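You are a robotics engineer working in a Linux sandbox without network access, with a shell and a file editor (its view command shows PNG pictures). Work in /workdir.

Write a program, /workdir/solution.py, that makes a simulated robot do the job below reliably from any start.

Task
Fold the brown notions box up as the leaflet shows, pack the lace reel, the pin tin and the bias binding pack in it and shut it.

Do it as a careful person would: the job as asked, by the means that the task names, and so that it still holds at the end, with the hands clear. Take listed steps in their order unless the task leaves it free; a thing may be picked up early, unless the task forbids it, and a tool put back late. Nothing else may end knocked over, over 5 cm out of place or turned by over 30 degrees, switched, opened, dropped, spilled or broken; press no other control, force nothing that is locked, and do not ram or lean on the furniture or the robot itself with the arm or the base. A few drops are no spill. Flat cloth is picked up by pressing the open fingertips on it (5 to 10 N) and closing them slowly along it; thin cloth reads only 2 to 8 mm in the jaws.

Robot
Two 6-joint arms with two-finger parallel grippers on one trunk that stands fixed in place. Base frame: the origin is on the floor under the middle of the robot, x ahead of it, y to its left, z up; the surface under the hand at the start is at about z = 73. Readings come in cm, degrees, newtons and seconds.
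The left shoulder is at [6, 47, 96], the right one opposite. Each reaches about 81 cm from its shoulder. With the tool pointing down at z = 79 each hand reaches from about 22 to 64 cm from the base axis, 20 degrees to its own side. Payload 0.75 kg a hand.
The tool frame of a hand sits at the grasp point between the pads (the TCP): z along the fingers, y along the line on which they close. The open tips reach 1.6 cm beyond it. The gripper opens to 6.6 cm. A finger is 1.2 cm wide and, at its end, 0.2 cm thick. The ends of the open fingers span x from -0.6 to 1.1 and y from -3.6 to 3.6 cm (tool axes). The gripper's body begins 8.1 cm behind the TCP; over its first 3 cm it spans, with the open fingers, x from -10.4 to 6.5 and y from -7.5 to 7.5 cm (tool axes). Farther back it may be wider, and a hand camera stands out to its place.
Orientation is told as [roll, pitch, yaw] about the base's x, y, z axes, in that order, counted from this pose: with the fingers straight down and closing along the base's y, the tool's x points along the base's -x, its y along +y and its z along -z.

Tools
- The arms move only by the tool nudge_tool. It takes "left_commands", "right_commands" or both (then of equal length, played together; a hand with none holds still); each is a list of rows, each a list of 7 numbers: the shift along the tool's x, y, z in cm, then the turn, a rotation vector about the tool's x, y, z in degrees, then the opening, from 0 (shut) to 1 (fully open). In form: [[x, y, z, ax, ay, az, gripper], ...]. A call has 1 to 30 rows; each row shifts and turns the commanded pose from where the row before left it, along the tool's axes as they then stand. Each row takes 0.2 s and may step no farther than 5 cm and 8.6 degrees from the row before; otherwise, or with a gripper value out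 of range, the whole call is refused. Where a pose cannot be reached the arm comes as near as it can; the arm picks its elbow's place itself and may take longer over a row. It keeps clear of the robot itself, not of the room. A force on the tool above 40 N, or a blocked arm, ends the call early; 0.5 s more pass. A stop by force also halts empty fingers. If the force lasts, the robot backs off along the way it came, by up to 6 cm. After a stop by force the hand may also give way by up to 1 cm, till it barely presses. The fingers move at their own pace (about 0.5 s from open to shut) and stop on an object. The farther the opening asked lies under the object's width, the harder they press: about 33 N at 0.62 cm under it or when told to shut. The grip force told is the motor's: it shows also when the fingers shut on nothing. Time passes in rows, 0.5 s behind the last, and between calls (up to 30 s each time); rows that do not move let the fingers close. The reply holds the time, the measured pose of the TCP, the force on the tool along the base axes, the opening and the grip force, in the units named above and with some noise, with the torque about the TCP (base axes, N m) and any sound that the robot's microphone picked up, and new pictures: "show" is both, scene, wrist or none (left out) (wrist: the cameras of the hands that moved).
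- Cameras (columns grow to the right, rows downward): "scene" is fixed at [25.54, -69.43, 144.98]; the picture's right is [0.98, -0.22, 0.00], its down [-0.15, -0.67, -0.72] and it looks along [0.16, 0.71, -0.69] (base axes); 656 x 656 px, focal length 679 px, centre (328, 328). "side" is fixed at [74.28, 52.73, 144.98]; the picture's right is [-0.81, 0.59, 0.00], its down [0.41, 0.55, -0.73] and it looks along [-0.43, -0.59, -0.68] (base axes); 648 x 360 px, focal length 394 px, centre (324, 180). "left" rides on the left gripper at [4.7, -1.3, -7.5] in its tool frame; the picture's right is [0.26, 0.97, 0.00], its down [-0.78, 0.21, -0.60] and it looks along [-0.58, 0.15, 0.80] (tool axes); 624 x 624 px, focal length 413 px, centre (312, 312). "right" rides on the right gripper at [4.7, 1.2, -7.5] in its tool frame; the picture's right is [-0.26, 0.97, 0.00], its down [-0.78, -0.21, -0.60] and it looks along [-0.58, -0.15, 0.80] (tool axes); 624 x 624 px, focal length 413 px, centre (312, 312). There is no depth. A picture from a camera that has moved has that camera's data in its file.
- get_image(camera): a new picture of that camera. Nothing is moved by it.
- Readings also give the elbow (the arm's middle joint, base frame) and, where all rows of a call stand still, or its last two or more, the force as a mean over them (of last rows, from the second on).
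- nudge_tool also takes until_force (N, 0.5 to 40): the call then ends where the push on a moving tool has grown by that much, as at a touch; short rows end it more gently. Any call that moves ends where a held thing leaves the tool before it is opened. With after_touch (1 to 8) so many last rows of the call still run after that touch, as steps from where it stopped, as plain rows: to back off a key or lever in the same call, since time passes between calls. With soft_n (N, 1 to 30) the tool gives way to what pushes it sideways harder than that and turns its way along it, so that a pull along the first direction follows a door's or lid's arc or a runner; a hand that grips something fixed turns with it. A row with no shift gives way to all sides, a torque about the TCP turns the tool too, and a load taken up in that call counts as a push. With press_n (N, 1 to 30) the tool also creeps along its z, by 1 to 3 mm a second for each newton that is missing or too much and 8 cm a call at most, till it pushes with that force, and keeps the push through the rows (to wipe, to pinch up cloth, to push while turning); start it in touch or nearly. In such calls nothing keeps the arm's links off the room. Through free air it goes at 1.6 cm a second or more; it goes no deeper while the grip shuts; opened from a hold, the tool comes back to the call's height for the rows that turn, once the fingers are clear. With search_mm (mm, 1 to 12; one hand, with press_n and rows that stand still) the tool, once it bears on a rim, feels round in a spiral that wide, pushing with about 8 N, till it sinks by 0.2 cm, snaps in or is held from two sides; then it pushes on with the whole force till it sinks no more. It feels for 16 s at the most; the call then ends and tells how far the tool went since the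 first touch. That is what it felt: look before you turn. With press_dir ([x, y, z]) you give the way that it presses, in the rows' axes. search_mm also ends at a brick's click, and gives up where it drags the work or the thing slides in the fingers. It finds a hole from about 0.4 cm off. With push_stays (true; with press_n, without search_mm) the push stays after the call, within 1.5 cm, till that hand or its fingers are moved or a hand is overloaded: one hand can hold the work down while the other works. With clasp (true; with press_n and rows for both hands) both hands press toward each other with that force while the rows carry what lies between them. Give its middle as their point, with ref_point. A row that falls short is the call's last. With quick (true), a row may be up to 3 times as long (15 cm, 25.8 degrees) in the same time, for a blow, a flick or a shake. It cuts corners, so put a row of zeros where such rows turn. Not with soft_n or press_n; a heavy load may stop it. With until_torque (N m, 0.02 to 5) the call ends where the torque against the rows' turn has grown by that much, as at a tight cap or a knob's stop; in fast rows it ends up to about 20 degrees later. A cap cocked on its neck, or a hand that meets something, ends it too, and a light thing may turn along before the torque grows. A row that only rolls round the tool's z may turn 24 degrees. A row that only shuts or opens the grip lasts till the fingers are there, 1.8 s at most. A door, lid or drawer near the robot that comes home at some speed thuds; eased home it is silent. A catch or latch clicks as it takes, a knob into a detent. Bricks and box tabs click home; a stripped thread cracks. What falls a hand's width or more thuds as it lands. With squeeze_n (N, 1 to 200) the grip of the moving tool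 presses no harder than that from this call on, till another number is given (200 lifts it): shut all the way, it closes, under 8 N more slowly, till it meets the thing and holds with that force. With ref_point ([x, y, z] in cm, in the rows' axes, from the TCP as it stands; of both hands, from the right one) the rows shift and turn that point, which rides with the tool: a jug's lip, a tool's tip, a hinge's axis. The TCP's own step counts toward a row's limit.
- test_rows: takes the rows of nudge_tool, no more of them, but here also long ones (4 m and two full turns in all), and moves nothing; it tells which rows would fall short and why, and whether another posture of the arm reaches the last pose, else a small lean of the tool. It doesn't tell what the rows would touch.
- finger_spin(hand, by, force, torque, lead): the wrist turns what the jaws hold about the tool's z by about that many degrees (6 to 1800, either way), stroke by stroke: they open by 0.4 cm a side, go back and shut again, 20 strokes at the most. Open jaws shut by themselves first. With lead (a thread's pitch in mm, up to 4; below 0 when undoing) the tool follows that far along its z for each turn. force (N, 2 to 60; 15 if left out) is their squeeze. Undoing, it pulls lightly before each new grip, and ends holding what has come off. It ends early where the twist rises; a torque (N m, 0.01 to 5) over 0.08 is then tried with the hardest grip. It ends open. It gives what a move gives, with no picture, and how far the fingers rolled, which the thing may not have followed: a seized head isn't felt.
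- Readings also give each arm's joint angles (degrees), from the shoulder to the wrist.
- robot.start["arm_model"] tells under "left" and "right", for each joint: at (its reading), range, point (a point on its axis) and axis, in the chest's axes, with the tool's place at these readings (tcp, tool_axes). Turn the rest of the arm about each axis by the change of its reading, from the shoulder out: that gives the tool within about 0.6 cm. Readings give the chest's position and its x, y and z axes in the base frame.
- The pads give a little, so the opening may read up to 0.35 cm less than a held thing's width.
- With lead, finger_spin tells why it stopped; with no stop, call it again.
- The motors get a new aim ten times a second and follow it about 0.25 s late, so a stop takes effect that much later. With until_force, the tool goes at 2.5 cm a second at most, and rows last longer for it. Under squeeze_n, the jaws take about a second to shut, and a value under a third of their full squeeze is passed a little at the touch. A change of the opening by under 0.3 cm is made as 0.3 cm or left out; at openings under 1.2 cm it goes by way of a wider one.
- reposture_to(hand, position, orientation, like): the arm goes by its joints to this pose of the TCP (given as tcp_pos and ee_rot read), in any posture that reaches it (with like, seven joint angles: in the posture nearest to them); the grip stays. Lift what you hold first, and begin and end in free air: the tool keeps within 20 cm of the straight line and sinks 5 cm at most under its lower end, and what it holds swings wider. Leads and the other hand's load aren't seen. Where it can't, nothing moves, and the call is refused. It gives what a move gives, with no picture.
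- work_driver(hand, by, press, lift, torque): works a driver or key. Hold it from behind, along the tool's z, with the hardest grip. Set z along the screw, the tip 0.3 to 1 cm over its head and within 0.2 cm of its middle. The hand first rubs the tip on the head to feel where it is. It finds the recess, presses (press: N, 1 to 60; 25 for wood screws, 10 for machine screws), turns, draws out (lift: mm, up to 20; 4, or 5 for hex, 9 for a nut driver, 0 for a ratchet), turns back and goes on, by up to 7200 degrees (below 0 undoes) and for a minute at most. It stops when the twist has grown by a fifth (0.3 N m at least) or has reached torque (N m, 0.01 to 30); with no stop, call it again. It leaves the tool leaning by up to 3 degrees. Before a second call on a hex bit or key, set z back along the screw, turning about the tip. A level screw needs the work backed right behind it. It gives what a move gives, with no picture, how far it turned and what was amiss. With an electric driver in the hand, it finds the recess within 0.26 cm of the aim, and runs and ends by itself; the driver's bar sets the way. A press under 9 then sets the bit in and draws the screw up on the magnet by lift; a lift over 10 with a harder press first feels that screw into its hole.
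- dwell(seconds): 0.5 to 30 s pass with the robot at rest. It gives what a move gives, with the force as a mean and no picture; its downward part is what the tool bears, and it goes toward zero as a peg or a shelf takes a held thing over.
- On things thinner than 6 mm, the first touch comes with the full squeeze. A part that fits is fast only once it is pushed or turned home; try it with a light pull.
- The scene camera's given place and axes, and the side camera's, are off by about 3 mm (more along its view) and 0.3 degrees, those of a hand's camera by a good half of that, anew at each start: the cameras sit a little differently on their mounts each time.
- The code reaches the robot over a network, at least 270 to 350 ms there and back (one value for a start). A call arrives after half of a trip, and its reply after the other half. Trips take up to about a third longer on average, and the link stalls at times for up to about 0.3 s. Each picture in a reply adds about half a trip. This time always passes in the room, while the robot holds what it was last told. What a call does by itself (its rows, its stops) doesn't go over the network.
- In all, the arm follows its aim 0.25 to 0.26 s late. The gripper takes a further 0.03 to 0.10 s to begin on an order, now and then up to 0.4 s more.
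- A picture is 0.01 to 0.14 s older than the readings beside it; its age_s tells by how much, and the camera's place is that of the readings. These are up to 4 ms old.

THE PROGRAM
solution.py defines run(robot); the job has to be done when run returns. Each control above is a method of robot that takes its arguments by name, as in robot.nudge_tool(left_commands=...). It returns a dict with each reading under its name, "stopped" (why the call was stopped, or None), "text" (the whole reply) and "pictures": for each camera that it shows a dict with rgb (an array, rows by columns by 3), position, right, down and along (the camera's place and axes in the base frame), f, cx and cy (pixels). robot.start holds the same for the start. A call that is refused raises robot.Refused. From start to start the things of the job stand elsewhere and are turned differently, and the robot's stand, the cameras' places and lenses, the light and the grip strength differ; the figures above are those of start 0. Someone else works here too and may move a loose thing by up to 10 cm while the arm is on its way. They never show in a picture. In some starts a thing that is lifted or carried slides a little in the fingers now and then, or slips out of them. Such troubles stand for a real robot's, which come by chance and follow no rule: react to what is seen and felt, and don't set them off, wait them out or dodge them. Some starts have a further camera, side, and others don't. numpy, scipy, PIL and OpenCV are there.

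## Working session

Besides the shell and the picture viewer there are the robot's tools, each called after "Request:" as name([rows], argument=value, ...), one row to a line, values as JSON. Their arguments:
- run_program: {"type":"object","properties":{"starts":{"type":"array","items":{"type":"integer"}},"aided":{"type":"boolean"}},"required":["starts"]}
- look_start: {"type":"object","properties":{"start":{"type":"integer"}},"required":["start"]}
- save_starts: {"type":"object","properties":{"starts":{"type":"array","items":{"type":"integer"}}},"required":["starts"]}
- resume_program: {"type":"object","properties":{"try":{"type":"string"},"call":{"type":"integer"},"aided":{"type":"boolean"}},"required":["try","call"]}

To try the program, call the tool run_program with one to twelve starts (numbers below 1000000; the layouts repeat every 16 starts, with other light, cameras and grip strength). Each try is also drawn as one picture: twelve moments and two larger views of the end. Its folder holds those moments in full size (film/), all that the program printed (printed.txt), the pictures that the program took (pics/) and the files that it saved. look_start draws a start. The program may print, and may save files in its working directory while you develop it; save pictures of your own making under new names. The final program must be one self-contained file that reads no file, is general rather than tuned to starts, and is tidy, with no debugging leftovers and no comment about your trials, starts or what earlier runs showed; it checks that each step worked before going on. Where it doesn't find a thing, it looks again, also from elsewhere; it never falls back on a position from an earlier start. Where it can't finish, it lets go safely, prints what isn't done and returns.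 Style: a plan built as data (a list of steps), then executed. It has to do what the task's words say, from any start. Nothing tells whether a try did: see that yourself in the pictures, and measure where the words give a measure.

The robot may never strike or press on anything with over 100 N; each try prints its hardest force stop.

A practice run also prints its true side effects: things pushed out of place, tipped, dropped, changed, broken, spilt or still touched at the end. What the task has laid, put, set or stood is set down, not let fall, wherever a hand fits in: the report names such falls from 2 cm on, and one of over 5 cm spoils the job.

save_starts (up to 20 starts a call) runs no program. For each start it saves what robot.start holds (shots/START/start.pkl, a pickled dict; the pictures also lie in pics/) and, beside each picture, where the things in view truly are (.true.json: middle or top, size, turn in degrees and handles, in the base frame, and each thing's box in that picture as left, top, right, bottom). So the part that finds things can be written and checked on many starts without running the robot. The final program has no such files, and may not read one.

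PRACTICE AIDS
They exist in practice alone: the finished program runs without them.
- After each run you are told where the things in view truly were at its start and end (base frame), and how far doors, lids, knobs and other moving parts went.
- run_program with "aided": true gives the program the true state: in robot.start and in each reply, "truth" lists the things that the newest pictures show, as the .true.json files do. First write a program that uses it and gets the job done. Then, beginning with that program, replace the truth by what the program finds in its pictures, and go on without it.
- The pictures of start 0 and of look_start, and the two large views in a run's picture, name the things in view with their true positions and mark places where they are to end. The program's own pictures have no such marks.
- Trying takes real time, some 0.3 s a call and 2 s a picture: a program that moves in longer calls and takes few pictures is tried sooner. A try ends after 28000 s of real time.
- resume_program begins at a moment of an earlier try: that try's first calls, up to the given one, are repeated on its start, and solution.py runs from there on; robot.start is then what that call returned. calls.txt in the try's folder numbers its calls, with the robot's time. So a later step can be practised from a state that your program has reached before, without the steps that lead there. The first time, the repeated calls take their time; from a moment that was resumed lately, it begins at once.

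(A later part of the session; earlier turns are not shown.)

```bash
cd /workdir && cat src/00_head.py src/10_arm.py src/20_box.py
```

```text
"""Fold the notions box, pack the lace reel, the pin tin and the bias binding pack, and shut it.

The job is the list PLAN at the end of the file. Every step looks at the box with a hand camera,
acts, looks again to check the result, and is repeated if the check fails.

Units are cm, degrees and newtons. The box has its own frame: u across, v from the front wall
toward the lid, z up from the middle of the floor card. Points of a panel are given as they lie in
the flat blank.
"""
import itertools
from collections import namedtuple
from contextlib import suppress
from functools import cached_property, partial

import cv2
import numpy as np
from scipy.spatial import cKDTree
from scipy.spatial.transform import Rotation


class Trouble(Exception):
    """A step did not come out as it should."""


# ---------------------------------------------------------------------------------- geometry

X, Y, UP = np.eye(3)
TABLE = 73.0


def unit(vector):
    return np.asarray(vector, float) / np.linalg.norm(vector)


def cos(angle):
    return np.cos(np.radians(angle))


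def sin(angle):
    return np.sin(np.radians(angle))


def atan(y, x):
    return np.degrees(np.arctan2(y, x))


def wrap(angle):
    return (angle + 180) % 360 - 180


def turn(vector):
    """The rotation matrix of a rotation vector."""
    return cv2.Rodrigues(np.radians(np.asarray(vector, float)))[0]


def turn_of(matrix):
    """The rotation vector of a rotation matrix."""
    return Rotation.from_matrix(matrix).as_rotvec(degrees=True)


def heading(angle):
    return np.array([cos(angle), sin(angle), 0.0])


def grid(*axes):
    """All combinations of the given values, one to a row."""
    return np.stack(np.meshgrid(*axes, indexing="ij"), -1).reshape(-1, len(axes))


def span(half, step):
    """Values from -half to half, zero among them."""
    count = int(half / step)
    return np.arange(-count, count + 1) * step


# ---------------------------------------------------------------------------------- the arms

TIP = 1.6  # from the TCP to the fingertips
OPEN = 6.6
TOOL = 19.97  # from the wrist to the TCP
UPPER_ARM = np.array([5.955, 0, 30])
FOREARM = 30.0
LOWEST = np.array([-175, -104, 20, -175, -105, -175])
HIGHEST = np.array([175, 70, 178, 175, 126, 175])
GIVE = np.array([0.87, 0.26, 0.2, 0.69, 0.33, 8.0])  # degrees that each joint yields to a N m
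ERROR_SPREAD = np.r_[[1.5] * 6, [0.2] * 3]  # of the joints' zeros and of the camera's turn on its mount
FINGERS_DOWN = np.diag([-1.0, 1.0, -1.0])


class Aim(namedtuple("Aim", "position axes width load")):
    """A true pose for the tool, an opening, and the force and torque that the tool will meet there."""

    def shifted(self, shift):
        return self._replace(position=self.position + shift)

    def raised(self, height):
        return self.shifted(height * UP).free()

    def opened(self, width):
        return self._replace(width=width)

    def free(self):
        return self._replace(load=np.zeros(6))

    def against(self, force, point=None):
        lever = TIP * self.axes[:, 2] if point is None else point - self.position
        return self._replace(load=np.r_[force, np.cross(lever, force)])


def tool_axes(pointing, closing):
    pointing = unit(pointing)
    closing = unit(closing - pointing * (closing @ pointing))
    return np.column_stack([np.cross(closing, pointing), closing, pointing])


def fingertip(point, axes, width=0.0, finger=0, corner=0.0, force=(0, 0, 0)):
    """The aim that brings one fingertip (finger -1 or 1), or the middle between both, to a point."""
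    position = point - axes @ [corner, finger * width / 2, TIP]
    return Aim(position, axes, width, None).against(np.asarray(force, float), point)


def low_corner(axes, down=-UP):
    """Where along the tool's x a fingertip first touches a surface that lies in the given direction."""
    return 0.6 * np.clip(axes[:, 0] @ down / 0.05, -1, 1)


class Arm:
    """Kinematics and motion of one arm. Its joints are soft and their zeros are off, so every command
    is corrected for the calibrated zeros, for gravity, for friction and for the expected load."""

    def __init__(self, link, name, side):
        self.link, self.name, self.side = link, name, side
        model = link.readings["arm_model"][name]
        self.shoulder = np.round(link.readings["chest position"], 1) + model["point"][1]
        self.signs = np.array([-side, 1, 1, -side, 1, -side])
        self.errors, self.camera_shift = np.zeros(9), np.zeros(3)
        self.opening = min(self.width, OPEN)
        self.steady = self.stale = False
        self.adopt()

    def reading(self, name):
        return self.link.readings[f"{self.name}_{name}"]

    @property
    def width(self):
        return self.reading("width")

    def read_pose(self):
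        axes = Rotation.from_euler("xyz", self.reading("ee_rot"), degrees=True).as_matrix() @ FINGERS_DOWN
        return np.array(self.reading("tcp_pos")), axes

    def adopt(self):
        """Take the present pose as the target."""
        self.target, self.command = self.joints(), self.read_pose()
        self.friction, self.load, self.drifted = np.zeros(6), np.zeros(6), True

    def chain(self, joints):
        waist = turn(UP * joints[0])
        upper = waist @ turn(Y * joints[1])
        elbow = self.shoulder + upper @ UPPER_ARM
        fore = upper @ turn(Y * joints[2])
        wrist = elbow + FOREARM * fore[:, 2]
        rolled = fore @ turn(UP * joints[3])
        tool = rolled @ turn(Y * joints[4]) @ turn(UP * joints[5])
        pivots = np.array([self.shoulder, self.shoulder, elbow, elbow, wrist, wrist])
        axes = np.array([UP, waist[:, 1], waist[:, 1], fore[:, 2], rolled[:, 1], tool[:, 2]])
        return wrist + TOOL * tool[:, 2], tool, pivots, axes

    def forward(self, joints):
        return self.chain(joints)[:2]

    def jacobian(self, joints):
        position, _, pivots, axes = self.chain(joints)
        return np.vstack([np.cross(axes, position - pivots).T, axes.T])

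    def stretch(self, aim):
        return np.linalg.norm(aim.position - TOOL * aim.axes[:, 2] - self.shoulder)

    def inverse(self, position, axes, near=None):
        """True joint angles for a pose, or None where it is out of reach."""
        wrist = position - TOOL * axes[:, 2] - self.shoulder
        upper, offset = np.linalg.norm(UPPER_ARM), atan(UPPER_ARM[0], UPPER_ARM[2])
        bend = (wrist @ wrist - upper ** 2 - FOREARM ** 2) / (2 * upper * FOREARM)
        if abs(bend) > 1:
            return None
        bend = np.degrees(np.arccos(bend))
        waist = atan(wrist[1], wrist[0])
        lift = atan(np.hypot(*wrist[:2]), wrist[2]) - atan(FOREARM * sin(bend), upper + FOREARM * cos(bend)) - offset
        rest = (turn(UP * waist) @ turn(Y * (lift + bend + offset))).T @ axes
        joints = np.array([waist, lift, bend + offset, atan(rest[1, 2], rest[0, 2]),
                           atan(np.hypot(rest[0, 2], rest[1, 2]), rest[2, 2]), atan(rest[2, 1], -rest[2, 0])])
        flipped = wrap(joints * [1, 1, 1, 1, -1, 1] + [0, 0, 0, 180, 0, 180])
        if near is not None and np.abs(flipped - near).sum() < np.abs(joints - near).sum():
            joints = flipped
        return joints if (joints > LOWEST + 1).all() and (joints < HIGHEST - 1).all() else None

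    def reaches(self, aims, stretch=57.5):
        """Whether the arm can pass through these aims with some play left in every joint."""
        path = [self.inverse(aim.position, aim.axes) for aim in aims]
        if any(joints is None for joints in path) or max(map(self.stretch, aims)) > stretch:
            return False
        path = np.array(path)
        return bool((path[:, 3:] > [-120, 12, -165]).all() and (path[:, 3:] < [120, 120, 165]).all()
                    and (np.abs(np.diff(path, axis=0)) < 120).all())

    def joints(self):
        """The joint readings, sharpened by the finer reading of the tool's pose."""
        joints = np.array(self.reading("joint angles"), float)[[0, 1, 3, 4, 5, 6]] * self.signs
        position, axes = self.forward(joints)
        read_position, read_axes = self.read_pose()
        slope = np.vstack([self.jacobian(joints) * np.r_[[np.radians(2.5)] * 3, 1, 1, 1][:, None], np.eye(6)])
        misfit = np.r_[2.5 * (read_position - position), turn_of(read_axes @ axes.T), np.zeros(6)]
        return joints + np.linalg.lstsq(slope, misfit, rcond=None)[0]

    def pose(self):
        """Where the tool truly is."""
        return Aim(*self.forward(self.joints() + self.errors[:6]), self.width, np.zeros(6))

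    def aim(self):
        """Where the tool is meant to be."""
        return Aim(*self.forward(self.target + self.errors[:6]), self.opening, self.load)

    def solve(self, position, axes, near=None):
        joints = self.inverse(position, axes, None if near is None else near + self.errors[:6])
        if joints is None:
            raise Trouble(f"the {self.name} hand cannot reach {np.round(position)}")
        return joints - self.errors[:6]

    def ordered_pose(self):
        """The pose to command so that the arm comes to rest at its target."""
        _, tool, pivots, axes = self.chain(self.target)
        masses = ((0.8, (pivots[1] + pivots[2]) / 2), (0.7, (pivots[2] + pivots[4]) / 2),
                  (0.9, pivots[4] + 7 * tool[:, 2]))
        shoulder, elbow = (sum(np.cross(centre - pivots[joint], -0.0981 * mass * UP) @ axes[joint]
                               for mass, centre in masses[joint - 1:]) for joint in (1, 2))
        sag = np.array([0, 0.145 * shoulder, 0.11 * elbow, 0, 0, 0])
        sticking = self.friction * [0.12, 0.35 + 0.055 * abs(shoulder), 0.3, 0.15, 0.2, 0.15]
        yielding = GIVE * (self.jacobian(self.target).T @ self.load) / 100
        return self.forward(self.target - sag + sticking - yielding)

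    def advance(self, joints, opening, load):
        if not self.steady:
            self.friction = np.clip(self.friction + (joints - self.target) / 0.12, -1, 1)
        self.target, self.opening, self.load = joints, opening, load
        return (*self.ordered_pose(), opening)

    def row_to(self, position, axes, opening):
        """The row that takes the command to a pose, or as far toward it as a row may go."""
        old_position, old_axes = self.command
        shift, spin = old_axes.T @ (position - old_position), turn_of(old_axes.T @ axes)
        share = 1 / max(1, np.linalg.norm(shift) / 4.9, np.linalg.norm(spin) / 8.5)
        self.command = old_position + old_axes @ shift * share, old_axes @ turn(spin * share)
        return [*map(float, np.r_[shift, spin] * share), float(np.clip(opening / OPEN, 0, 1))]

    def rows_needed(self, aim, step, spin):
        start = self.aim()
        return max(1, np.linalg.norm(aim.position - start.position) / step,
                   np.linalg.norm(turn_of(start.axes.T @ aim.axes)) / spin,
                   np.linalg.norm((aim.load - start.load)[:3]) / 5)

    def glide(self, aim, count):
        """Commands for a straight move to an aim."""
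        start = self.aim()
        spin = turn_of(start.axes.T @ aim.axes)
        return [self.advance(self.solve(start.position + share * (aim.position - start.position),
                                        start.axes @ turn(share * spin), self.target),
                             aim.width, start.load + share * (aim.load - start.load))
                for share in np.arange(1, count + 1) / count]

    def go(self, *aims, **options):
        return self.link.move({self: aims}, **options)

    def press(self, force, *aims, way=-UP, push_stays=True, **options):
        """Go through the aims while the tool bears with a force."""
        direction = [float(x) for x in aims[len(aims) // 2].axes.T @ way]
        self.drifted = True
        return self.go(*aims, press_n=float(force), press_dir=direction, push_stays=push_stays, **options)

    def settle(self):
        """Set the command afresh, in free air, after it has crept or been reset."""
        self.steady, self.load, self.friction = False, np.zeros(6), np.sign(self.target - self.joints())
        position, axes = self.ordered_pose()
        angles = Rotation.from_matrix(axes @ FINGERS_DOWN).as_euler("xyz", degrees=True)
        self.link.call("reposture_to", hand=self.name, position=position.tolist(), orientation=angles.tolist(),
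                       like=np.insert(self.target * self.signs, 2, 0).tolist())
        self.command, self.drifted = (position, axes), False

    def rise(self, height):
        """Lift the fingertips straight up to a height."""
        aim = self.aim()
        self.steady = False
        lift = height - (aim.position + TIP * aim.axes[:, 2])[2]
        if lift > 0.3:
            self.go(aim.free(), self.within_reach(aim.raised(lift)), step=3)
        if self.drifted:
            self.settle()

    def within_reach(self, aim):
        """The aim, drawn in toward the shoulder as far as the arm needs."""
        inward = unit((self.shoulder - aim.position) * [1, 1, 0])
        while self.stretch(aim) > 59.3 and (self.shoulder - aim.position) @ inward > 10:
            aim = aim.shifted(0.5 * inward)
        return aim

    def travel(self, aim, height=82.0, **options):
        """Rise, swing over by the joints with the fingertips above a height, and come down to the aim."""
        self.rise(height)
        above = self.within_reach(aim.raised(max(0, height - (aim.position + TIP * aim.axes[:, 2])[2])))
        start, goal = self.target, self.solve(above.position, above.axes)
        count = int(max(self.rows_needed(above, 4, 7), np.abs(goal - start).max() / 6)) + 1
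        path = []
        for share in np.arange(1, count + 1) / count:
            position, axes = self.forward(start + share * (goal - start) + self.errors[:6])
            lack = max(0, height - (position + TIP * axes[:, 2])[2])
            path.append(self.within_reach(Aim(position + lack * UP, axes, aim.width, np.zeros(6))))
        if np.linalg.norm(above.position - aim.position) > 0.01:
            path.append(aim.free())
        self.go(*path, step=4.5, spin=8, **options)

    def picture(self):
        return View(self.link.call("get_image", camera=self.name)["pictures"][self.name], self)


class Link:
    """The robot with its two arms and its latest readings."""

    def __init__(self, robot):
        self.robot, self.readings, self.sounds = robot, dict(robot.start), ""
        self.arms = [Arm(self, "left", 1), Arm(self, "right", -1)]

    def call(self, control, **arguments):
        try:
            reply = getattr(self.robot, control)(**arguments)
        except self.robot.Refused as refusal:
            for arm in self.arms:
                arm.drifted = True
            raise Trouble(f"{control} was refused: {refusal}") from refusal
        self.readings.update(reply)
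        self.sounds += reply.get("heard") or ""
        return reply

    def fixed_views(self):
        names = [name for name in self.robot.start["pictures"] if name not in ("left", "right")]
        return [View(self.call("get_image", camera=name)["pictures"][name]) for name in names]

    def move(self, ways, step=2.5, spin=5.0, **options):
        """Take one or both arms through their aims, in step with each other."""
        commands = {arm: [] for arm in ways}
        try:
            for index in range(max(map(len, ways.values()))):
                aims = {arm: way[min(index, len(way) - 1)] for arm, way in ways.items()}
                count = int(np.ceil(max(arm.rows_needed(aim, step, spin) for arm, aim in aims.items()) - 1e-3))
                for arm, aim in aims.items():
                    commands[arm] += arm.glide(aim, count)
        except Trouble:
            for arm in ways:
                arm.target, arm.load, arm.drifted = arm.joints(), np.zeros(6), True
            raise
        done, total = 0, len(next(iter(commands.values())))
        while done < total:
            self.restore([arm for arm in self.arms if arm not in ways])
            reply = self.call("nudge_tool", **options, **{
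                f"{arm.name}_commands": [arm.row_to(*command) for command in planned[done:done + 30]]
                for arm, planned in commands.items()})
            stopped = reply["stopped"] or ""
            if stopped:
                for arm in self.arms:
                    arm.command, arm.drifted, arm.stale = arm.read_pose(), True, arm not in ways
            if "left the tool" in stopped:
                done += int(stopped.split("row ")[1].split()[0])
            elif stopped or "out of reach" in reply["text"]:
                for arm in ways:
                    arm.adopt()
                raise Trouble(stopped or "an arm fell short of its aim")
            else:
                done += 30

    def restore(self, arms):
        """A stop resets both commands; give an idle arm its own back, so that it goes on holding."""
        for arm in arms:
            if arm.stale:
                arm.stale = False
                command = (*arm.ordered_pose(), arm.opening)
                self.call("nudge_tool", **{f"{arm.name}_commands": [arm.row_to(*command) for _ in range(2)]})


# ---------------------------------------------------------------------------------- the box

SKIN = 0.15  # half the thickness of the card
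TABS = 3.1, 6.4  # where the inner wall's tabs and the floor's slots begin and end, to either side

Panel = namedtuple("Panel", "parent hinge outward length outline")


def blank_panels():
    """The panels of the blank. Each outline runs anticlockwise and begins with the hinge."""
    middle = {
        "floor": (None, 0, 0, [(8.65, -6.9), (8.65, 6.9)]),
        "front wall": ("floor", -6.9, -1, [(8.74, -6.9), (8.74, -11.7)]),
        "wall top": ("front wall", -11.7, -1, [(8.37, -11.7), (8.37, -12.41)]),
        "inner wall": ("wall top", -12.41, -1, [(8.33, -12.41), (8.12, -17.0)]),
        "back wall": ("floor", 6.9, 1, [(8.65, 6.9), (8.65, 11.7)]),
        "lid": ("back wall", 11.7, 1, [(8.2, 11.7), (8.2, 24.5)]),
        "flap": ("lid", 24.5, 1, [(7.7, 24.5), (6.6, 28.45)]),
    }
    paired = {
        "side": ("floor", (8.65, 0), (1, 0), 4.8, [(8.65, 6.57), (8.65, -6.57), (13.45, -6.57), (13.45, 6.57)]),
        "front ear": ("side", (8.65, -6.57), (0, -1), 6.0,
                      [(13.28, -6.57), (8.95, -6.57), (8.95, -12.55), (12.28, -12.55), (13.28, -10.5)]),
        "back ear": ("side", (8.65, 6.57), (0, 1), 5.4,
                     [(8.95, 6.57), (13.28, 6.57), (13.28, 10.1), (12.28, 12.0), (8.95, 12.0)]),
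        "wing": ("lid", (8.2, 19.3), (1, 0), 4.0,
                 [(8.2, 23.7), (8.2, 12.1), (9.3, 12.5), (10.4, 13.4), (11.4, 14.8), (12.2, 16.5), (12.2, 22.2)]),
    }
    panels = {}
    for name, (parent, v, way, (near, far)) in middle.items():
        outline = np.array([(-near[0], near[1]), near, far, (-far[0], far[1])])
        if way < 0:
            outline = outline * [-1, 1]
        panels[name] = Panel(parent, v * Y, way * Y, abs(far[1] - near[1]), outline)
    for (name, (parent, hinge, outward, length, outline)), (word, way) in itertools.product(
            paired.items(), (("left", -1), ("right", 1))):
        outline = np.array(outline) * [way, 1]
        if way < 0:
            outline = np.roll(outline[::-1], 2, 0)
        panels[f"{word} {name}"] = Panel(parent if parent in middle else f"{word} {parent}",
                                         np.array([way * hinge[0], hinge[1], 0]),
                                         np.array([way * outward[0], outward[1], 0]), length, outline)
    return panels


PANELS = blank_panels()
NAMES = list(PANELS)


class Box:
    """The place of the box (x, y, yaw) and the angle of each crease, 0 when flat."""

    def __init__(self, place, angles=None):
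        self.place = np.array(place, float)
        self.angles = {name: 0.0 for name in PANELS} | (angles or {})
        self.frames = {}

    def __getitem__(self, name):
        return self.angles[name]

    def bent(self, angles):
        return Box(self.place, self.angles | angles)

    def moved(self, place):
        return Box(place, self.angles)

    def frame(self, name="floor"):
        """The rotation and shift that take points of the flat blank to where this panel has them."""
        if name not in self.frames:
            parent, hinge, outward, _, _ = PANELS[name]
            if parent is None:
                self.frames[name] = turn(UP * self.place[2]), np.array([*self.place[:2], TABLE + SKIN])
            else:
                axes, origin = self.frame(parent)
                fold = turn(np.array([outward[1], -outward[0], 0]) * self.angles[name])
                self.frames[name] = axes @ fold, origin + axes @ (hinge - fold @ hinge)
        return self.frames[name]

    def point(self, name, u, v, z=0.0):
        axes, origin = self.frame(name)
        return origin + axes @ [u, v, z]

    def outside(self, name, distance, gap=0.0, along=0.0):
        """The point on a panel's outer face at a distance from its hinge, or a gap off that face."""
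        _, hinge, outward, _, _ = PANELS[name]
        return self.point(name, *(hinge + distance * outward + along * np.cross(outward, UP) - (SKIN + gap) * UP))

    def normal(self, name):
        """The way that a panel moves when it is folded further."""
        return self.frame(name)[0][:, 2]

    def hinge(self, name):
        """The middle of a panel's hinge, and the way that the panel points when it is unfolded."""
        parent, hinge, outward, _, _ = PANELS[name]
        return self.point(parent, *hinge), self.frame(parent)[0] @ outward

    @property
    def across(self):
        return heading(self.place[2])

    @property
    def backward(self):
        return heading(self.place[2] + 90)

    def footprint(self):
        """The corners of all panels, seen from above."""
        return np.array([self.point(name, *corner)[:2] for name in PANELS for corner in PANELS[name].outline])


def edge_samples(spacing=0.4):
    """Points along all edges of the card: the panel, the point, the edge's outward normal, and the panel
    whose crease runs there (the floor's number for a free edge)."""
    rows = []
    for number, (name, panel) in enumerate(PANELS.items()):
        for index, (start, end) in enumerate(zip(panel.outline, np.roll(panel.outline, -1, 0))):
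            length, way = np.linalg.norm(end - start), unit(end - start)
            for distance in np.arange(0.3, length - 0.25, spacing):
                point, normal = np.r_[start + distance * way, 0], np.array([way[1], -way[0], 0])
                joined = [k for k, child in enumerate(PANELS.values())
                          if child.parent == name and child.outward @ normal > 0.99]
                crease = number if index == 0 and panel.parent else joined[0] if joined else 0
                if name == "inner wall" and normal[1] < -0.99 and TABS[0] < abs(point[0]) < TABS[1]:
                    point += 0.27 * normal
                rows.append((number, point, normal, crease))
    for way, u, (v, facing) in itertools.product((-1, 1), np.arange(*TABS, spacing), ((-6.0, -1), (-6.45, 1))):
        rows.append((0, np.array([way * u, v, 0]), facing * Y, 0))
    return [np.array(column) for column in zip(*rows)]


EDGE_PANEL, EDGE_POINT, EDGE_NORMAL, EDGE_CREASE = edge_samples()
```

```bash
cd /workdir && cat src/30_vision.py src/35_calib.py src/37_goods.py
```

```text
# ---------------------------------------------------------------------------------- pictures

Camera = namedtuple("Camera", "position axes")
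Edges = namedtuple("Edges", "index side pixel normal weight")
DIRECTIONS = 16
FINGER_HULL = [(x, y, TIP - depth) for depth, low, high, back in ((0, -0.5, 0.85, 0.3), (6.7, -2.9, 2.9, 3.0))
               for x in (low, high) for y in (-0.1, back)]


class View:
    """A picture with its camera. For a hand camera the pose follows the arm's calibration."""

    def __init__(self, picture, arm=None):
        self.rgb = np.asarray(picture["rgb"])
        self.focal = picture["f"]
        self.centre = np.array([picture["cx"], picture["cy"]]) - 0.5
        axes = np.column_stack([picture["right"], picture["down"], picture["along"]])
        self.given = Camera(np.array(picture["position"], float), Rotation.from_matrix(axes).as_matrix())
        self.arm = arm
        if arm:
            self.joints, self.width = arm.joints(), arm.width
            self.tool = arm.forward(self.joints)

    def mount(self, shift):
        """A hand camera in the tool's frame."""
        position, axes = self.tool
        return Camera(axes.T @ (self.given.position - position) + shift, axes.T @ self.given.axes)

    def camera(self, errors=None):
        if not self.arm:
            return self.given
        errors = self.arm.errors if errors is None else errors
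        position, axes = self.arm.forward(self.joints + errors[:6])
        mount, turned = self.mount(self.arm.camera_shift), axes @ turn(errors[6:])
        return Camera(position + TIP * axes[:, 2] + turned @ (mount.position - TIP * UP), turned @ mount.axes)

    @cached_property
    def fingers(self):
        """The part of the picture that the hand's own fingers cover."""
        mask = np.zeros(self.rgb.shape[:2], np.uint8)
        for side in (-1, 1) if self.arm else ():
            corners = (np.array(FINGER_HULL) + [0, self.width / 2, 0]) * [1, side, 1]
            pixels = self.project(corners, self.mount(self.arm.camera_shift))
            cv2.fillConvexPoly(mask, cv2.convexHull(np.int32(pixels)), 1)
        return cv2.dilate(mask, np.ones((9, 9), np.uint8))

    def project(self, points, camera):
        local = (points - camera.position) @ camera.axes
        return local[..., :2] / np.maximum(local[..., 2:], 0.3) * self.focal + self.centre

    def cells(self, pixels):
        """The rows and columns of pixels."""
        height, width = self.rgb.shape[:2]
        column = np.clip(np.rint(pixels[..., 0]), 0, width - 1).astype(int)
        row = np.clip(np.rint(pixels[..., 1]), 0, height - 1).astype(int)
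        return row, column

    def shows(self, cells):
        """Which cells lie in the picture and clear of the fingers."""
        (row, column), (height, width) = cells, self.rgb.shape[:2]
        return (column > 3) & (row > 3) & (column < width - 4) & (row < height - 4) & (self.fingers[cells] == 0)

    @cached_property
    def colours(self):
        """Masks for the colours of the table, the card and the three goods."""
        r, g, b = np.moveaxis(cv2.GaussianBlur(self.rgb.astype(np.float32), (0, 0), 1.0), 2, 0)
        table = (g - r > 0.06 * (g + r) + 1) & (g > 0.72 * b)
        glare = np.minimum(np.minimum(r, g), b) > 215
        return {"table": table,
                "card": ((r - b > 0.05 * (r + b) + 2) & (g > 0.62 * r) & (g > b)) | (glare & ~table),
                "red": (r > 1.35 * g + 8) & (r > 1.2 * b) & (b > 0.75 * g),
                "purple": (b > 1.2 * g + 6) & (r > 1.03 * g),
                "pale": ~table & (np.minimum(np.minimum(r, g), b) > 0.7 * np.maximum(r, b)) & (r > 85)}

    @cached_property
    def contours(self):
        """Edge pixels with their normals, each once for either sense."""
        image = cv2.GaussianBlur(np.sqrt(self.rgb.astype(np.float32)) * 16, (0, 0), 1.1)
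        dx, dy = cv2.Sobel(image, cv2.CV_32F, 1, 0), cv2.Sobel(image, cv2.CV_32F, 0, 1)
        strongest = np.argmax(dx * dx + dy * dy, 2)[..., None]
        dx, dy = (np.take_along_axis(d, strongest, 2)[..., 0] for d in (dx, dy))
        found = cv2.Canny(dx.astype(np.int16), dy.astype(np.int16), 18, 36, L2gradient=True)
        row, column = np.nonzero(found)
        normal = np.c_[dx[row, column], dy[row, column]]
        normal /= np.linalg.norm(normal, axis=1)[:, None]
        return np.tile(np.c_[column, row], (2, 1)).astype(float), np.vstack([normal, -normal])

    def outlines(self, mask):
        """The edges that have the given mask on their inner side."""
        pixel, normal = self.contours
        keep = mask[self.cells(pixel - 3 * normal)] & self.shows(self.cells(pixel))
        return Outlines(pixel[keep], normal[keep], mask.shape)

    @cached_property
    def card(self):
        return self.outlines(self.colours["card"])

    @cached_property
    def things(self):
        return self.outlines(~self.colours["table"])

    @cached_property
    def dark(self):
        """The edges that are darker on their inner side."""
        (pixel, normal), light = self.contours, cv2.GaussianBlur(self.rgb, (0, 0), 1.0).max(2).astype(int)
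        keep = light[self.cells(pixel - 3 * normal)] + 8 < light[self.cells(pixel + 3 * normal)]
        return Outlines(pixel[keep], normal[keep], light.shape)

    def sample(self, colour, points):
        """Which points in the room show this colour, and which of them are in view at all."""
        cells = self.cells(self.project(points, self.camera()))
        shown = self.shows(cells)
        return self.colours[colour][cells] & shown, shown


class Outlines:
    """Directed edges of a picture, ready to be searched."""

    def __init__(self, pixel, normal, shape):
        self.pixel, self.normal, self.shape = pixel, normal, shape

    @staticmethod
    def direction(normal):
        return atan(normal[..., 1], normal[..., 0]) * DIRECTIONS / 360

    @cached_property
    def distances(self):
        """For each direction, how far every pixel is from an edge that faces this way."""
        maps = []
        for number in range(DIRECTIONS):
            near = np.abs(wrap((self.direction(self.normal) - number) * 360 / DIRECTIONS)) < 22
            blank = np.ones(self.shape, np.uint8)
            blank[tuple(self.pixel[near].astype(int).T[::-1])] = 0
            maps.append(cv2.distanceTransform(blank, cv2.DIST_L2, 3).clip(0, 250).astype(np.uint8))
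        return np.array(maps)

    def distance(self, cells, normal):
        return self.distances[(np.rint(self.direction(normal)).astype(int) % DIRECTIONS, *cells)].astype(np.float32)

    def nearest(self, pixel, normal, gate):
        """The edge pixels that match the given ones, and which of those have a match."""
        if not len(self.pixel) or not len(pixel):
            return pixel, np.zeros(len(pixel), bool)
        scale = 2 * gate
        tree = cKDTree(np.c_[self.pixel, scale * self.normal])
        distance, index = tree.query(np.c_[pixel, scale * normal], distance_upper_bound=1.2 * gate)
        return self.pixel[np.minimum(index, len(self.pixel) - 1)], np.isfinite(distance)


# ---------------------------------------------------------------------------------- seeing the box

def panel_frames(box):
    frames = [box.frame(name) for name in PANELS]
    return np.array([axes for axes, _ in frames]), np.array([origin for _, origin in frames])


def edge_points(box, index, side):
    """Where edge samples are in the room, on the panel's inner (side 1) or outer (side -1) face."""
    axes, origin = (part[EDGE_PANEL[index]] for part in panel_frames(box))
    return origin + np.einsum("nij,nj->ni", axes, EDGE_POINT[index] + SKIN * side[:, None] * UP)


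def hidden(box, points, owner, eye):
    """Which points lie behind another panel, seen from the eye."""
    covered = np.zeros(len(points), bool)
    for number, (name, panel) in enumerate(PANELS.items()):
        axes, origin = box.frame(name)
        start, ends = (eye - origin) @ axes, (points - origin) @ axes
        through = np.nonzero((ends[:, 2] * np.sign(start[2]) < -0.05) & (owner != number) & ~covered)[0]
        hit = start[:2] + (ends[through, :2] - start[:2]) * (start[2] / (start[2] - ends[through, 2:]))
        sides = np.roll(panel.outline, -1, 0) - panel.outline
        offset = hit[:, None] - panel.outline
        covered[through] = (sides[:, 0] * offset[..., 1] - sides[:, 1] * offset[..., 0] > 0).all(1)
    return covered


def box_edges(box, view, camera, crop=True):
    """The edges of the box that a view should show."""
    folded = np.array([abs(angle) > 40 for angle in box.angles.values()])
    index = np.nonzero((EDGE_CREASE == 0) | folded[EDGE_CREASE])[0]
    axes = panel_frames(box)[0][EDGE_PANEL[index]]
    face, outward = axes[:, :, 2], np.einsum("nij,nj->ni", axes, EDGE_NORMAL[index])
    sight = camera.position - edge_points(box, index, np.zeros(len(index)))
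    sight /= np.linalg.norm(sight, axis=1)[:, None]
    facing, free = (sight * face).sum(1), EDGE_CREASE[index] == 0
    side = np.where(facing > 0, 1.0, -1.0)
    rim = free & ((sight * outward).sum(1) > 0.45)
    index, side, face, outward = (np.concatenate([a, b[rim]]) for a, b in (
        (index, index), (side, -side), (face, face), (outward, outward)))
    weight = np.r_[np.where(free, 1.0, 0.4), np.full(rim.sum(), 0.4)]
    points = edge_points(box, index, side)
    pixel = view.project(points, camera)
    tangent = view.project(points + 0.05 * np.cross(face, outward), camera) - pixel
    length = np.linalg.norm(tangent, axis=1) + 1e-9
    away = view.project(points + 0.05 * (outward + 0.3 * side[:, None] * face), camera) - pixel
    away[:len(rim)] = (view.project(points + 0.05 * outward, camera) - pixel)[:len(rim)]
    normal = tangent[:, ::-1] * [1, -1] / length[:, None]
    normal *= np.where((normal * away).sum(1) < 0, -1, 1)[:, None]
    keep = ~hidden(box, points, EDGE_PANEL[index], camera.position)
    if crop:
        keep &= view.shows(view.cells(pixel)) & (length > 0.06)
    return Edges(index[keep], side[keep], pixel[keep], normal[keep], weight[keep])


def agreement(view, pixel, normal, weight, blur):
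    """How well model edges lie on the card's edges in a view: the gain and the weight that counted."""
    cells, inner = view.cells(pixel), view.cells(pixel - 4 * normal)
    counted = weight * view.shows(cells) * (view.colours["card"][inner] | view.colours["table"][inner])
    return (counted * np.exp(-0.5 * (view.card.distance(cells, normal) / blur) ** 2)).sum(-1), counted.sum(-1)


def box_agreement(box, views, names=NAMES, blur=2.5):
    total = np.zeros(2)
    for view in views:
        edges = box_edges(box, view, view.camera())
        chosen = np.isin(EDGE_PANEL[edges.index], [NAMES.index(name) for name in names])
        total += agreement(view, edges.pixel[chosen], edges.normal[chosen], edges.weight[chosen], blur)
    return total


def search_place(box, views, places, blur):
    """The best of many places for the box as it is folded. The blur is in cm."""
    score = np.zeros(len(places))
    for view in views:
        camera = view.camera()
        edges = box_edges(box, view, camera, crop=False)
        chosen = np.nonzero(edges.weight == 1)[0]
        chosen = chosen[::len(chosen) // 110 + 1]
        index, side = edges.index[chosen], edges.side[chosen]
        home = box.moved((0, 0, 0))
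        points = edge_points(home, index, side)
        outward = np.einsum("nij,nj->ni", panel_frames(home)[0][EDGE_PANEL[index]], EDGE_NORMAL[index])
        tangent = np.cross(panel_frames(home)[0][EDGE_PANEL[index], :, 2] * side[:, None], outward)
        scale = view.focal / np.linalg.norm(box.point("floor", 0, 0) - camera.position)
        for yaw in np.unique(places[:, 2]):
            rows = np.nonzero(places[:, 2] == yaw)[0]
            spot = points @ turn(UP * yaw).T + (places[rows] * [1, 1, 0])[:, None]
            pixel = view.project(spot, camera)
            step = view.project(spot + 0.05 * tangent @ turn(UP * yaw).T, camera) - pixel
            normal = step[..., ::-1] * [-1, 1] / (np.linalg.norm(step, axis=-1, keepdims=True) + 1e-9)
            gain, counted = agreement(view, pixel, normal, 1.0, blur * scale)
            score[rows] += gain - 0.4 * counted
    return box.moved(places[np.argmax(score)])


def register(views, state, spread, gates, first=0.0):
    """Fit parameters so that the box's edges meet those of the views.

    state maps the parameters to the box and the views' cameras; spread says how far from zero each
    is expected to be. The gates are the pixel distances within which edges are paired, round by round.
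    """
    values = np.zeros(len(spread)) + first
    for gate in gates:
        box, cameras = state(values)
        pairs = []
        for view, camera in zip(views, cameras):
            edges = box_edges(box, view, camera)
            target, paired = view.card.nearest(edges.pixel, edges.normal, gate)
            pairs.append(Edges(*(part[paired] for part in edges._replace(pixel=target))))

        def misfit(trial):
            box, cameras = state(trial)
            return np.concatenate([
                ((view.project(edge_points(box, pair.index, pair.side), camera) - pair.pixel) * pair.normal).sum(1)
                for view, camera, pair in zip(views, cameras, pairs)])

        error = misfit(values)
        slope = np.array([misfit(values + 0.01 * step) - error for step in np.diag(spread)]).T / 0.01
        weight = np.concatenate([pair.weight for pair in pairs]) / (1 + (3 * error / gate) ** 2) / (1 + gate)
        curvature = slope.T @ (weight[:, None] * slope) + np.eye(len(spread))
        values -= spread * np.linalg.solve(curvature, slope.T @ (weight * error) + values / spread)
    return values


def search_angle(box, views, name, low, high):
    """The box with the angle of one crease that suits the views best."""
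    def score(angle):
        gain, counted = box_agreement(box.bent({name: angle}), views, blur=4.0)
        return gain - 0.4 * counted - 0.02 * abs(angle - box[name])

    return box.bent({name: max(np.arange(low, high + 1, 3.0), key=score)})


def fit_box(box, views, shift=0.5, bend=1.5, loose=(), gates=(14, 10, 7, 5, 4, 3, 3)):
    """Refine the place of the box and its angles; the loose creases may change more than the rest."""
    cameras = [view.camera() for view in views]
    names = [name for name in NAMES[1:] if name in loose or box[name]] if bend else []

    def state(values):
        return Box(box.place + values[:3], box.angles | {
            name: box[name] + value for name, value in zip(names, values[3:])}), cameras

    spread = np.r_[shift, shift, 3 * shift, [8.0 if name in loose else bend for name in names]]
    return state(register(views, state, spread, gates))[0]


def find_blank(views):
    """Search the whole table for the flat blank."""
    places = grid(np.arange(28, 60, 1.5), np.arange(-30, 30, 1.5), np.arange(-90, 270, 6.0))
    box = search_place(Box((42, 0, 0)), views, places, 1.3)
    return fit_box(box, views, shift=2.0)


# ---------------------------------------------------------------------------------- calibration

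def finger_edges(view, shift):
    """Where the outlines of the two fingertips should be in a hand camera's view, and their normals."""
    half, rows = view.width / 2, []
    for side in (-1, 1):
        rows += [((x, side * (half - 0.03), TIP), (1, 0, 0), side) for x in np.linspace(-0.1, 0.55, 5)]
        rows += [((0.82 + 0.22 * depth, side * (half + 0.2 + 0.37 * depth), TIP - depth),
                  (0.22, side * 0.37, -1), side) for depth in np.linspace(0.2, 1.6, 5)]
    points, tangents, sides = map(np.array, zip(*rows))
    pixel = view.project(points, view.mount(shift))
    step = view.project(points + 0.01 * tangents, view.mount(shift)) - pixel
    return pixel, step[:, ::-1] * [1, -1] * (sides / np.linalg.norm(step, axis=1))[:, None]


def fit_camera_shift(views):
    """How far a hand camera sits from its given place, judged by the fingertips in its views."""
    def misfit(shift):
        pixel, normal = finger_edges(views[0], shift)
        return sum(view.dark.distance(view.cells(pixel), normal).clip(0, 6).sum() for view in views)

    shift = min(grid(*[span(0.6, 0.1)] * 3), key=misfit)
    for gate in (5, 4, 3):
        pixel, normal = finger_edges(views[0], shift)
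        slope = np.array([((finger_edges(views[0], shift + step)[0] - pixel) * normal).sum(1) / 0.01
                          for step in 0.01 * np.eye(3)]).T
        pairs = [view.dark.nearest(pixel, normal, gate) for view in views]
        error = np.concatenate([((pixel - target) * normal).sum(1)[paired] for target, paired in pairs])
        slope = np.concatenate([slope[paired] for _, paired in pairs])
        shift = shift - np.linalg.solve(slope.T @ slope + 25 * np.eye(3), slope.T @ error + 25 * shift)
    return shift


def guess_errors(box, views):
    """A first guess at an arm's joint zeros: the best of many that are drawn at random."""
    guesses = np.random.default_rng(0).normal(size=(1200, 9)) * ERROR_SPREAD * (np.arange(9) < 6)
    score = np.zeros(len(guesses))
    for view in views:
        edges = box_edges(box, view, view.camera())
        points, normal = edge_points(box, edges.index[::4], edges.side[::4]), edges.normal[::4]
        pixel = np.array([view.project(points, view.camera(guess)) for guess in guesses])
        score += agreement(view, pixel, np.broadcast_to(normal, pixel.shape), 1.0, 10.0)[0]
    return guesses[np.argmax(score)]


def fit_calibration(box, arms, views):
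    """Fit both arms' joint zeros and camera mounts, and the place of the flat blank, to the views."""
    first = [np.zeros(3)]
    for arm in arms:
        own = [view for view in views if view.arm is arm]
        arm.camera_shift = fit_camera_shift(own)
        first.append(guess_errors(box, own[:4]))

    def state(values):
        errors = dict(zip(arms, values[3:].reshape(2, 9)))
        return box.moved(box.place + values[:3]), [view.camera(errors[view.arm]) for view in views]

    values = register(views, state, np.r_[1.0, 1.0, 1.0, ERROR_SPREAD, ERROR_SPREAD],
                      (40, 30, 22, 16, 12, 8, 6, 4, 3, 3, 2.5, 2.5), np.concatenate(first))
    for arm, errors in zip(arms, values[3:].reshape(2, 9)):
        arm.errors = errors
    return state(values)[0]


# ---------------------------------------------------------------------------------- seeing the goods

Good = namedtuple("Good", "colour length width height slot")
GOODS = {"lace reel": Good("pale", 5.2, 5.2, 1.8, (-4.6, -1.0)),
         "pin tin": Good("red", 5.0, 5.0, 1.8, (4.6, -1.0)),
         "bias binding pack": Good("purple", 6.8, 4.0, 1.7, (0.0, 3.95))}


def is_round(good):
    return good.length == good.width


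def rims(good, places):
    """Points round the foot of a thing for each of many places (x, y, yaw), and their outward normals."""
    if is_round(good):
        normals = np.array([heading(angle) for angle in range(0, 360, 18)])
        points = normals * good.width / 2
    else:
        normals = np.repeat([X, Y, -X, -Y], 5, 0)
        along = np.tile(np.linspace(-0.8, 0.8, 5), 4)[:, None]
        points = (normals + along * np.cross(UP, normals)) * [good.length / 2, good.width / 2, 0]
    turns = Rotation.from_euler("z", places[:, 2:], degrees=True).as_matrix()
    return (np.einsum("pij,nj->pni", turns, points) + (places * [1, 1, 0] + TABLE * UP)[:, None],
            np.einsum("pij,nj->pni", turns, normals))


def colour_scores(good, view, places):
    """How much each place looks like the thing: its size, its colour, and bare table round it."""
    points, normals = rims(good, places)
    far = ((view.camera().position - points) * normals).sum(-1, keepdims=True) < 0
    outline = points + far * good.height * UP
    middle = outline.mean(1, keepdims=True)
    body = np.concatenate([outline - 0.5 * normals, (outline[:, ::2] + middle) / 2], 1)
    ring, shown = view.sample("table", outline + 0.8 * normals)
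    share = {colour: view.sample(colour, body)[0].mean(1) for colour in ("table", "red", "purple", "pale")}
    foreign = sum(share[colour] for colour in ("red", "purple") if colour != good.colour)
    own = np.minimum(share[good.colour] / (0.7 if good.colour == "pale" else 0.25), 1)
    return (ring.sum(1) / np.maximum(shown.sum(1), 15) - share["table"]) * own - 3 * foreign


def edge_scores(good, view, places, blur):
    """How well the rim of the thing's top lies on edges of the view, for each place."""
    points, normals = rims(good, places)
    points, camera = points + good.height * UP, view.camera()
    pixel = view.project(points, camera)
    step = view.project(points + 0.05 * np.cross(UP, normals), camera) - pixel
    cells = view.cells(pixel)
    distance, shown = view.things.distance(cells, step[..., ::-1] * [-1, 1]), view.shows(cells)
    blur = blur * view.focal / np.linalg.norm(points.mean((0, 1)) - camera.position) + 0.7
    return (np.exp(-0.5 * (distance / blur) ** 2) * shown).sum(1) / np.maximum(shown.sum(1), 14)


def fit_good(good, view, place, reach=1.2):
    """Refine the place of a thing by its edges. Gives the place and how well it fits."""
    for share in (1, 0.3, 0.1):
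        shifts = span(reach * share, reach * share / 5.01)
        places = place + grid(shifts, shifts, [0] if is_round(good) else span(24 * share, 5.99 * share))
        scores = edge_scores(good, view, places, max(0.05, 0.15 * reach * share))
        place = places[np.argmax(scores)]
    return place, scores.max()


def spot_good(good, view):
    """Search a view for a thing that lies on the table. Gives its place, or None."""
    spots = grid(np.arange(22, 80, 0.8), np.arange(-62, 62, 0.8), [0])
    seen = view.sample(good.colour, spots + (TABLE + good.height) * UP)[0]
    seen = cv2.dilate(np.uint8(seen).reshape(len(np.unique(spots[:, 0])), -1), np.ones((7, 7), np.uint8))
    spots = spots[seen.ravel() > 0]
    if not len(spots):
        return None
    disc = good._replace(length=good.length * 0.8, width=good.length * 0.8) if not is_round(good) else good
    spots = spots[np.argsort(-colour_scores(disc, view, spots))[:40]]
    places = (spots[:, None] + grid([0], [0], [0] if is_round(good) else np.arange(0, 180, 12))).reshape(-1, 3)
    scores = colour_scores(good, view, places)
    place, fit = fit_good(good, view, places[np.argmax(scores)])
    return place if scores.max() > 0.65 and fit > 0.45 else None


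def bare_table(views, points):
    """Which points of the table top most views show to be bare."""
    bare, shown = np.sum([view.sample("table", points) for view in views], 0)
    return (bare > 0) & (bare >= 0.4 * shown)
```

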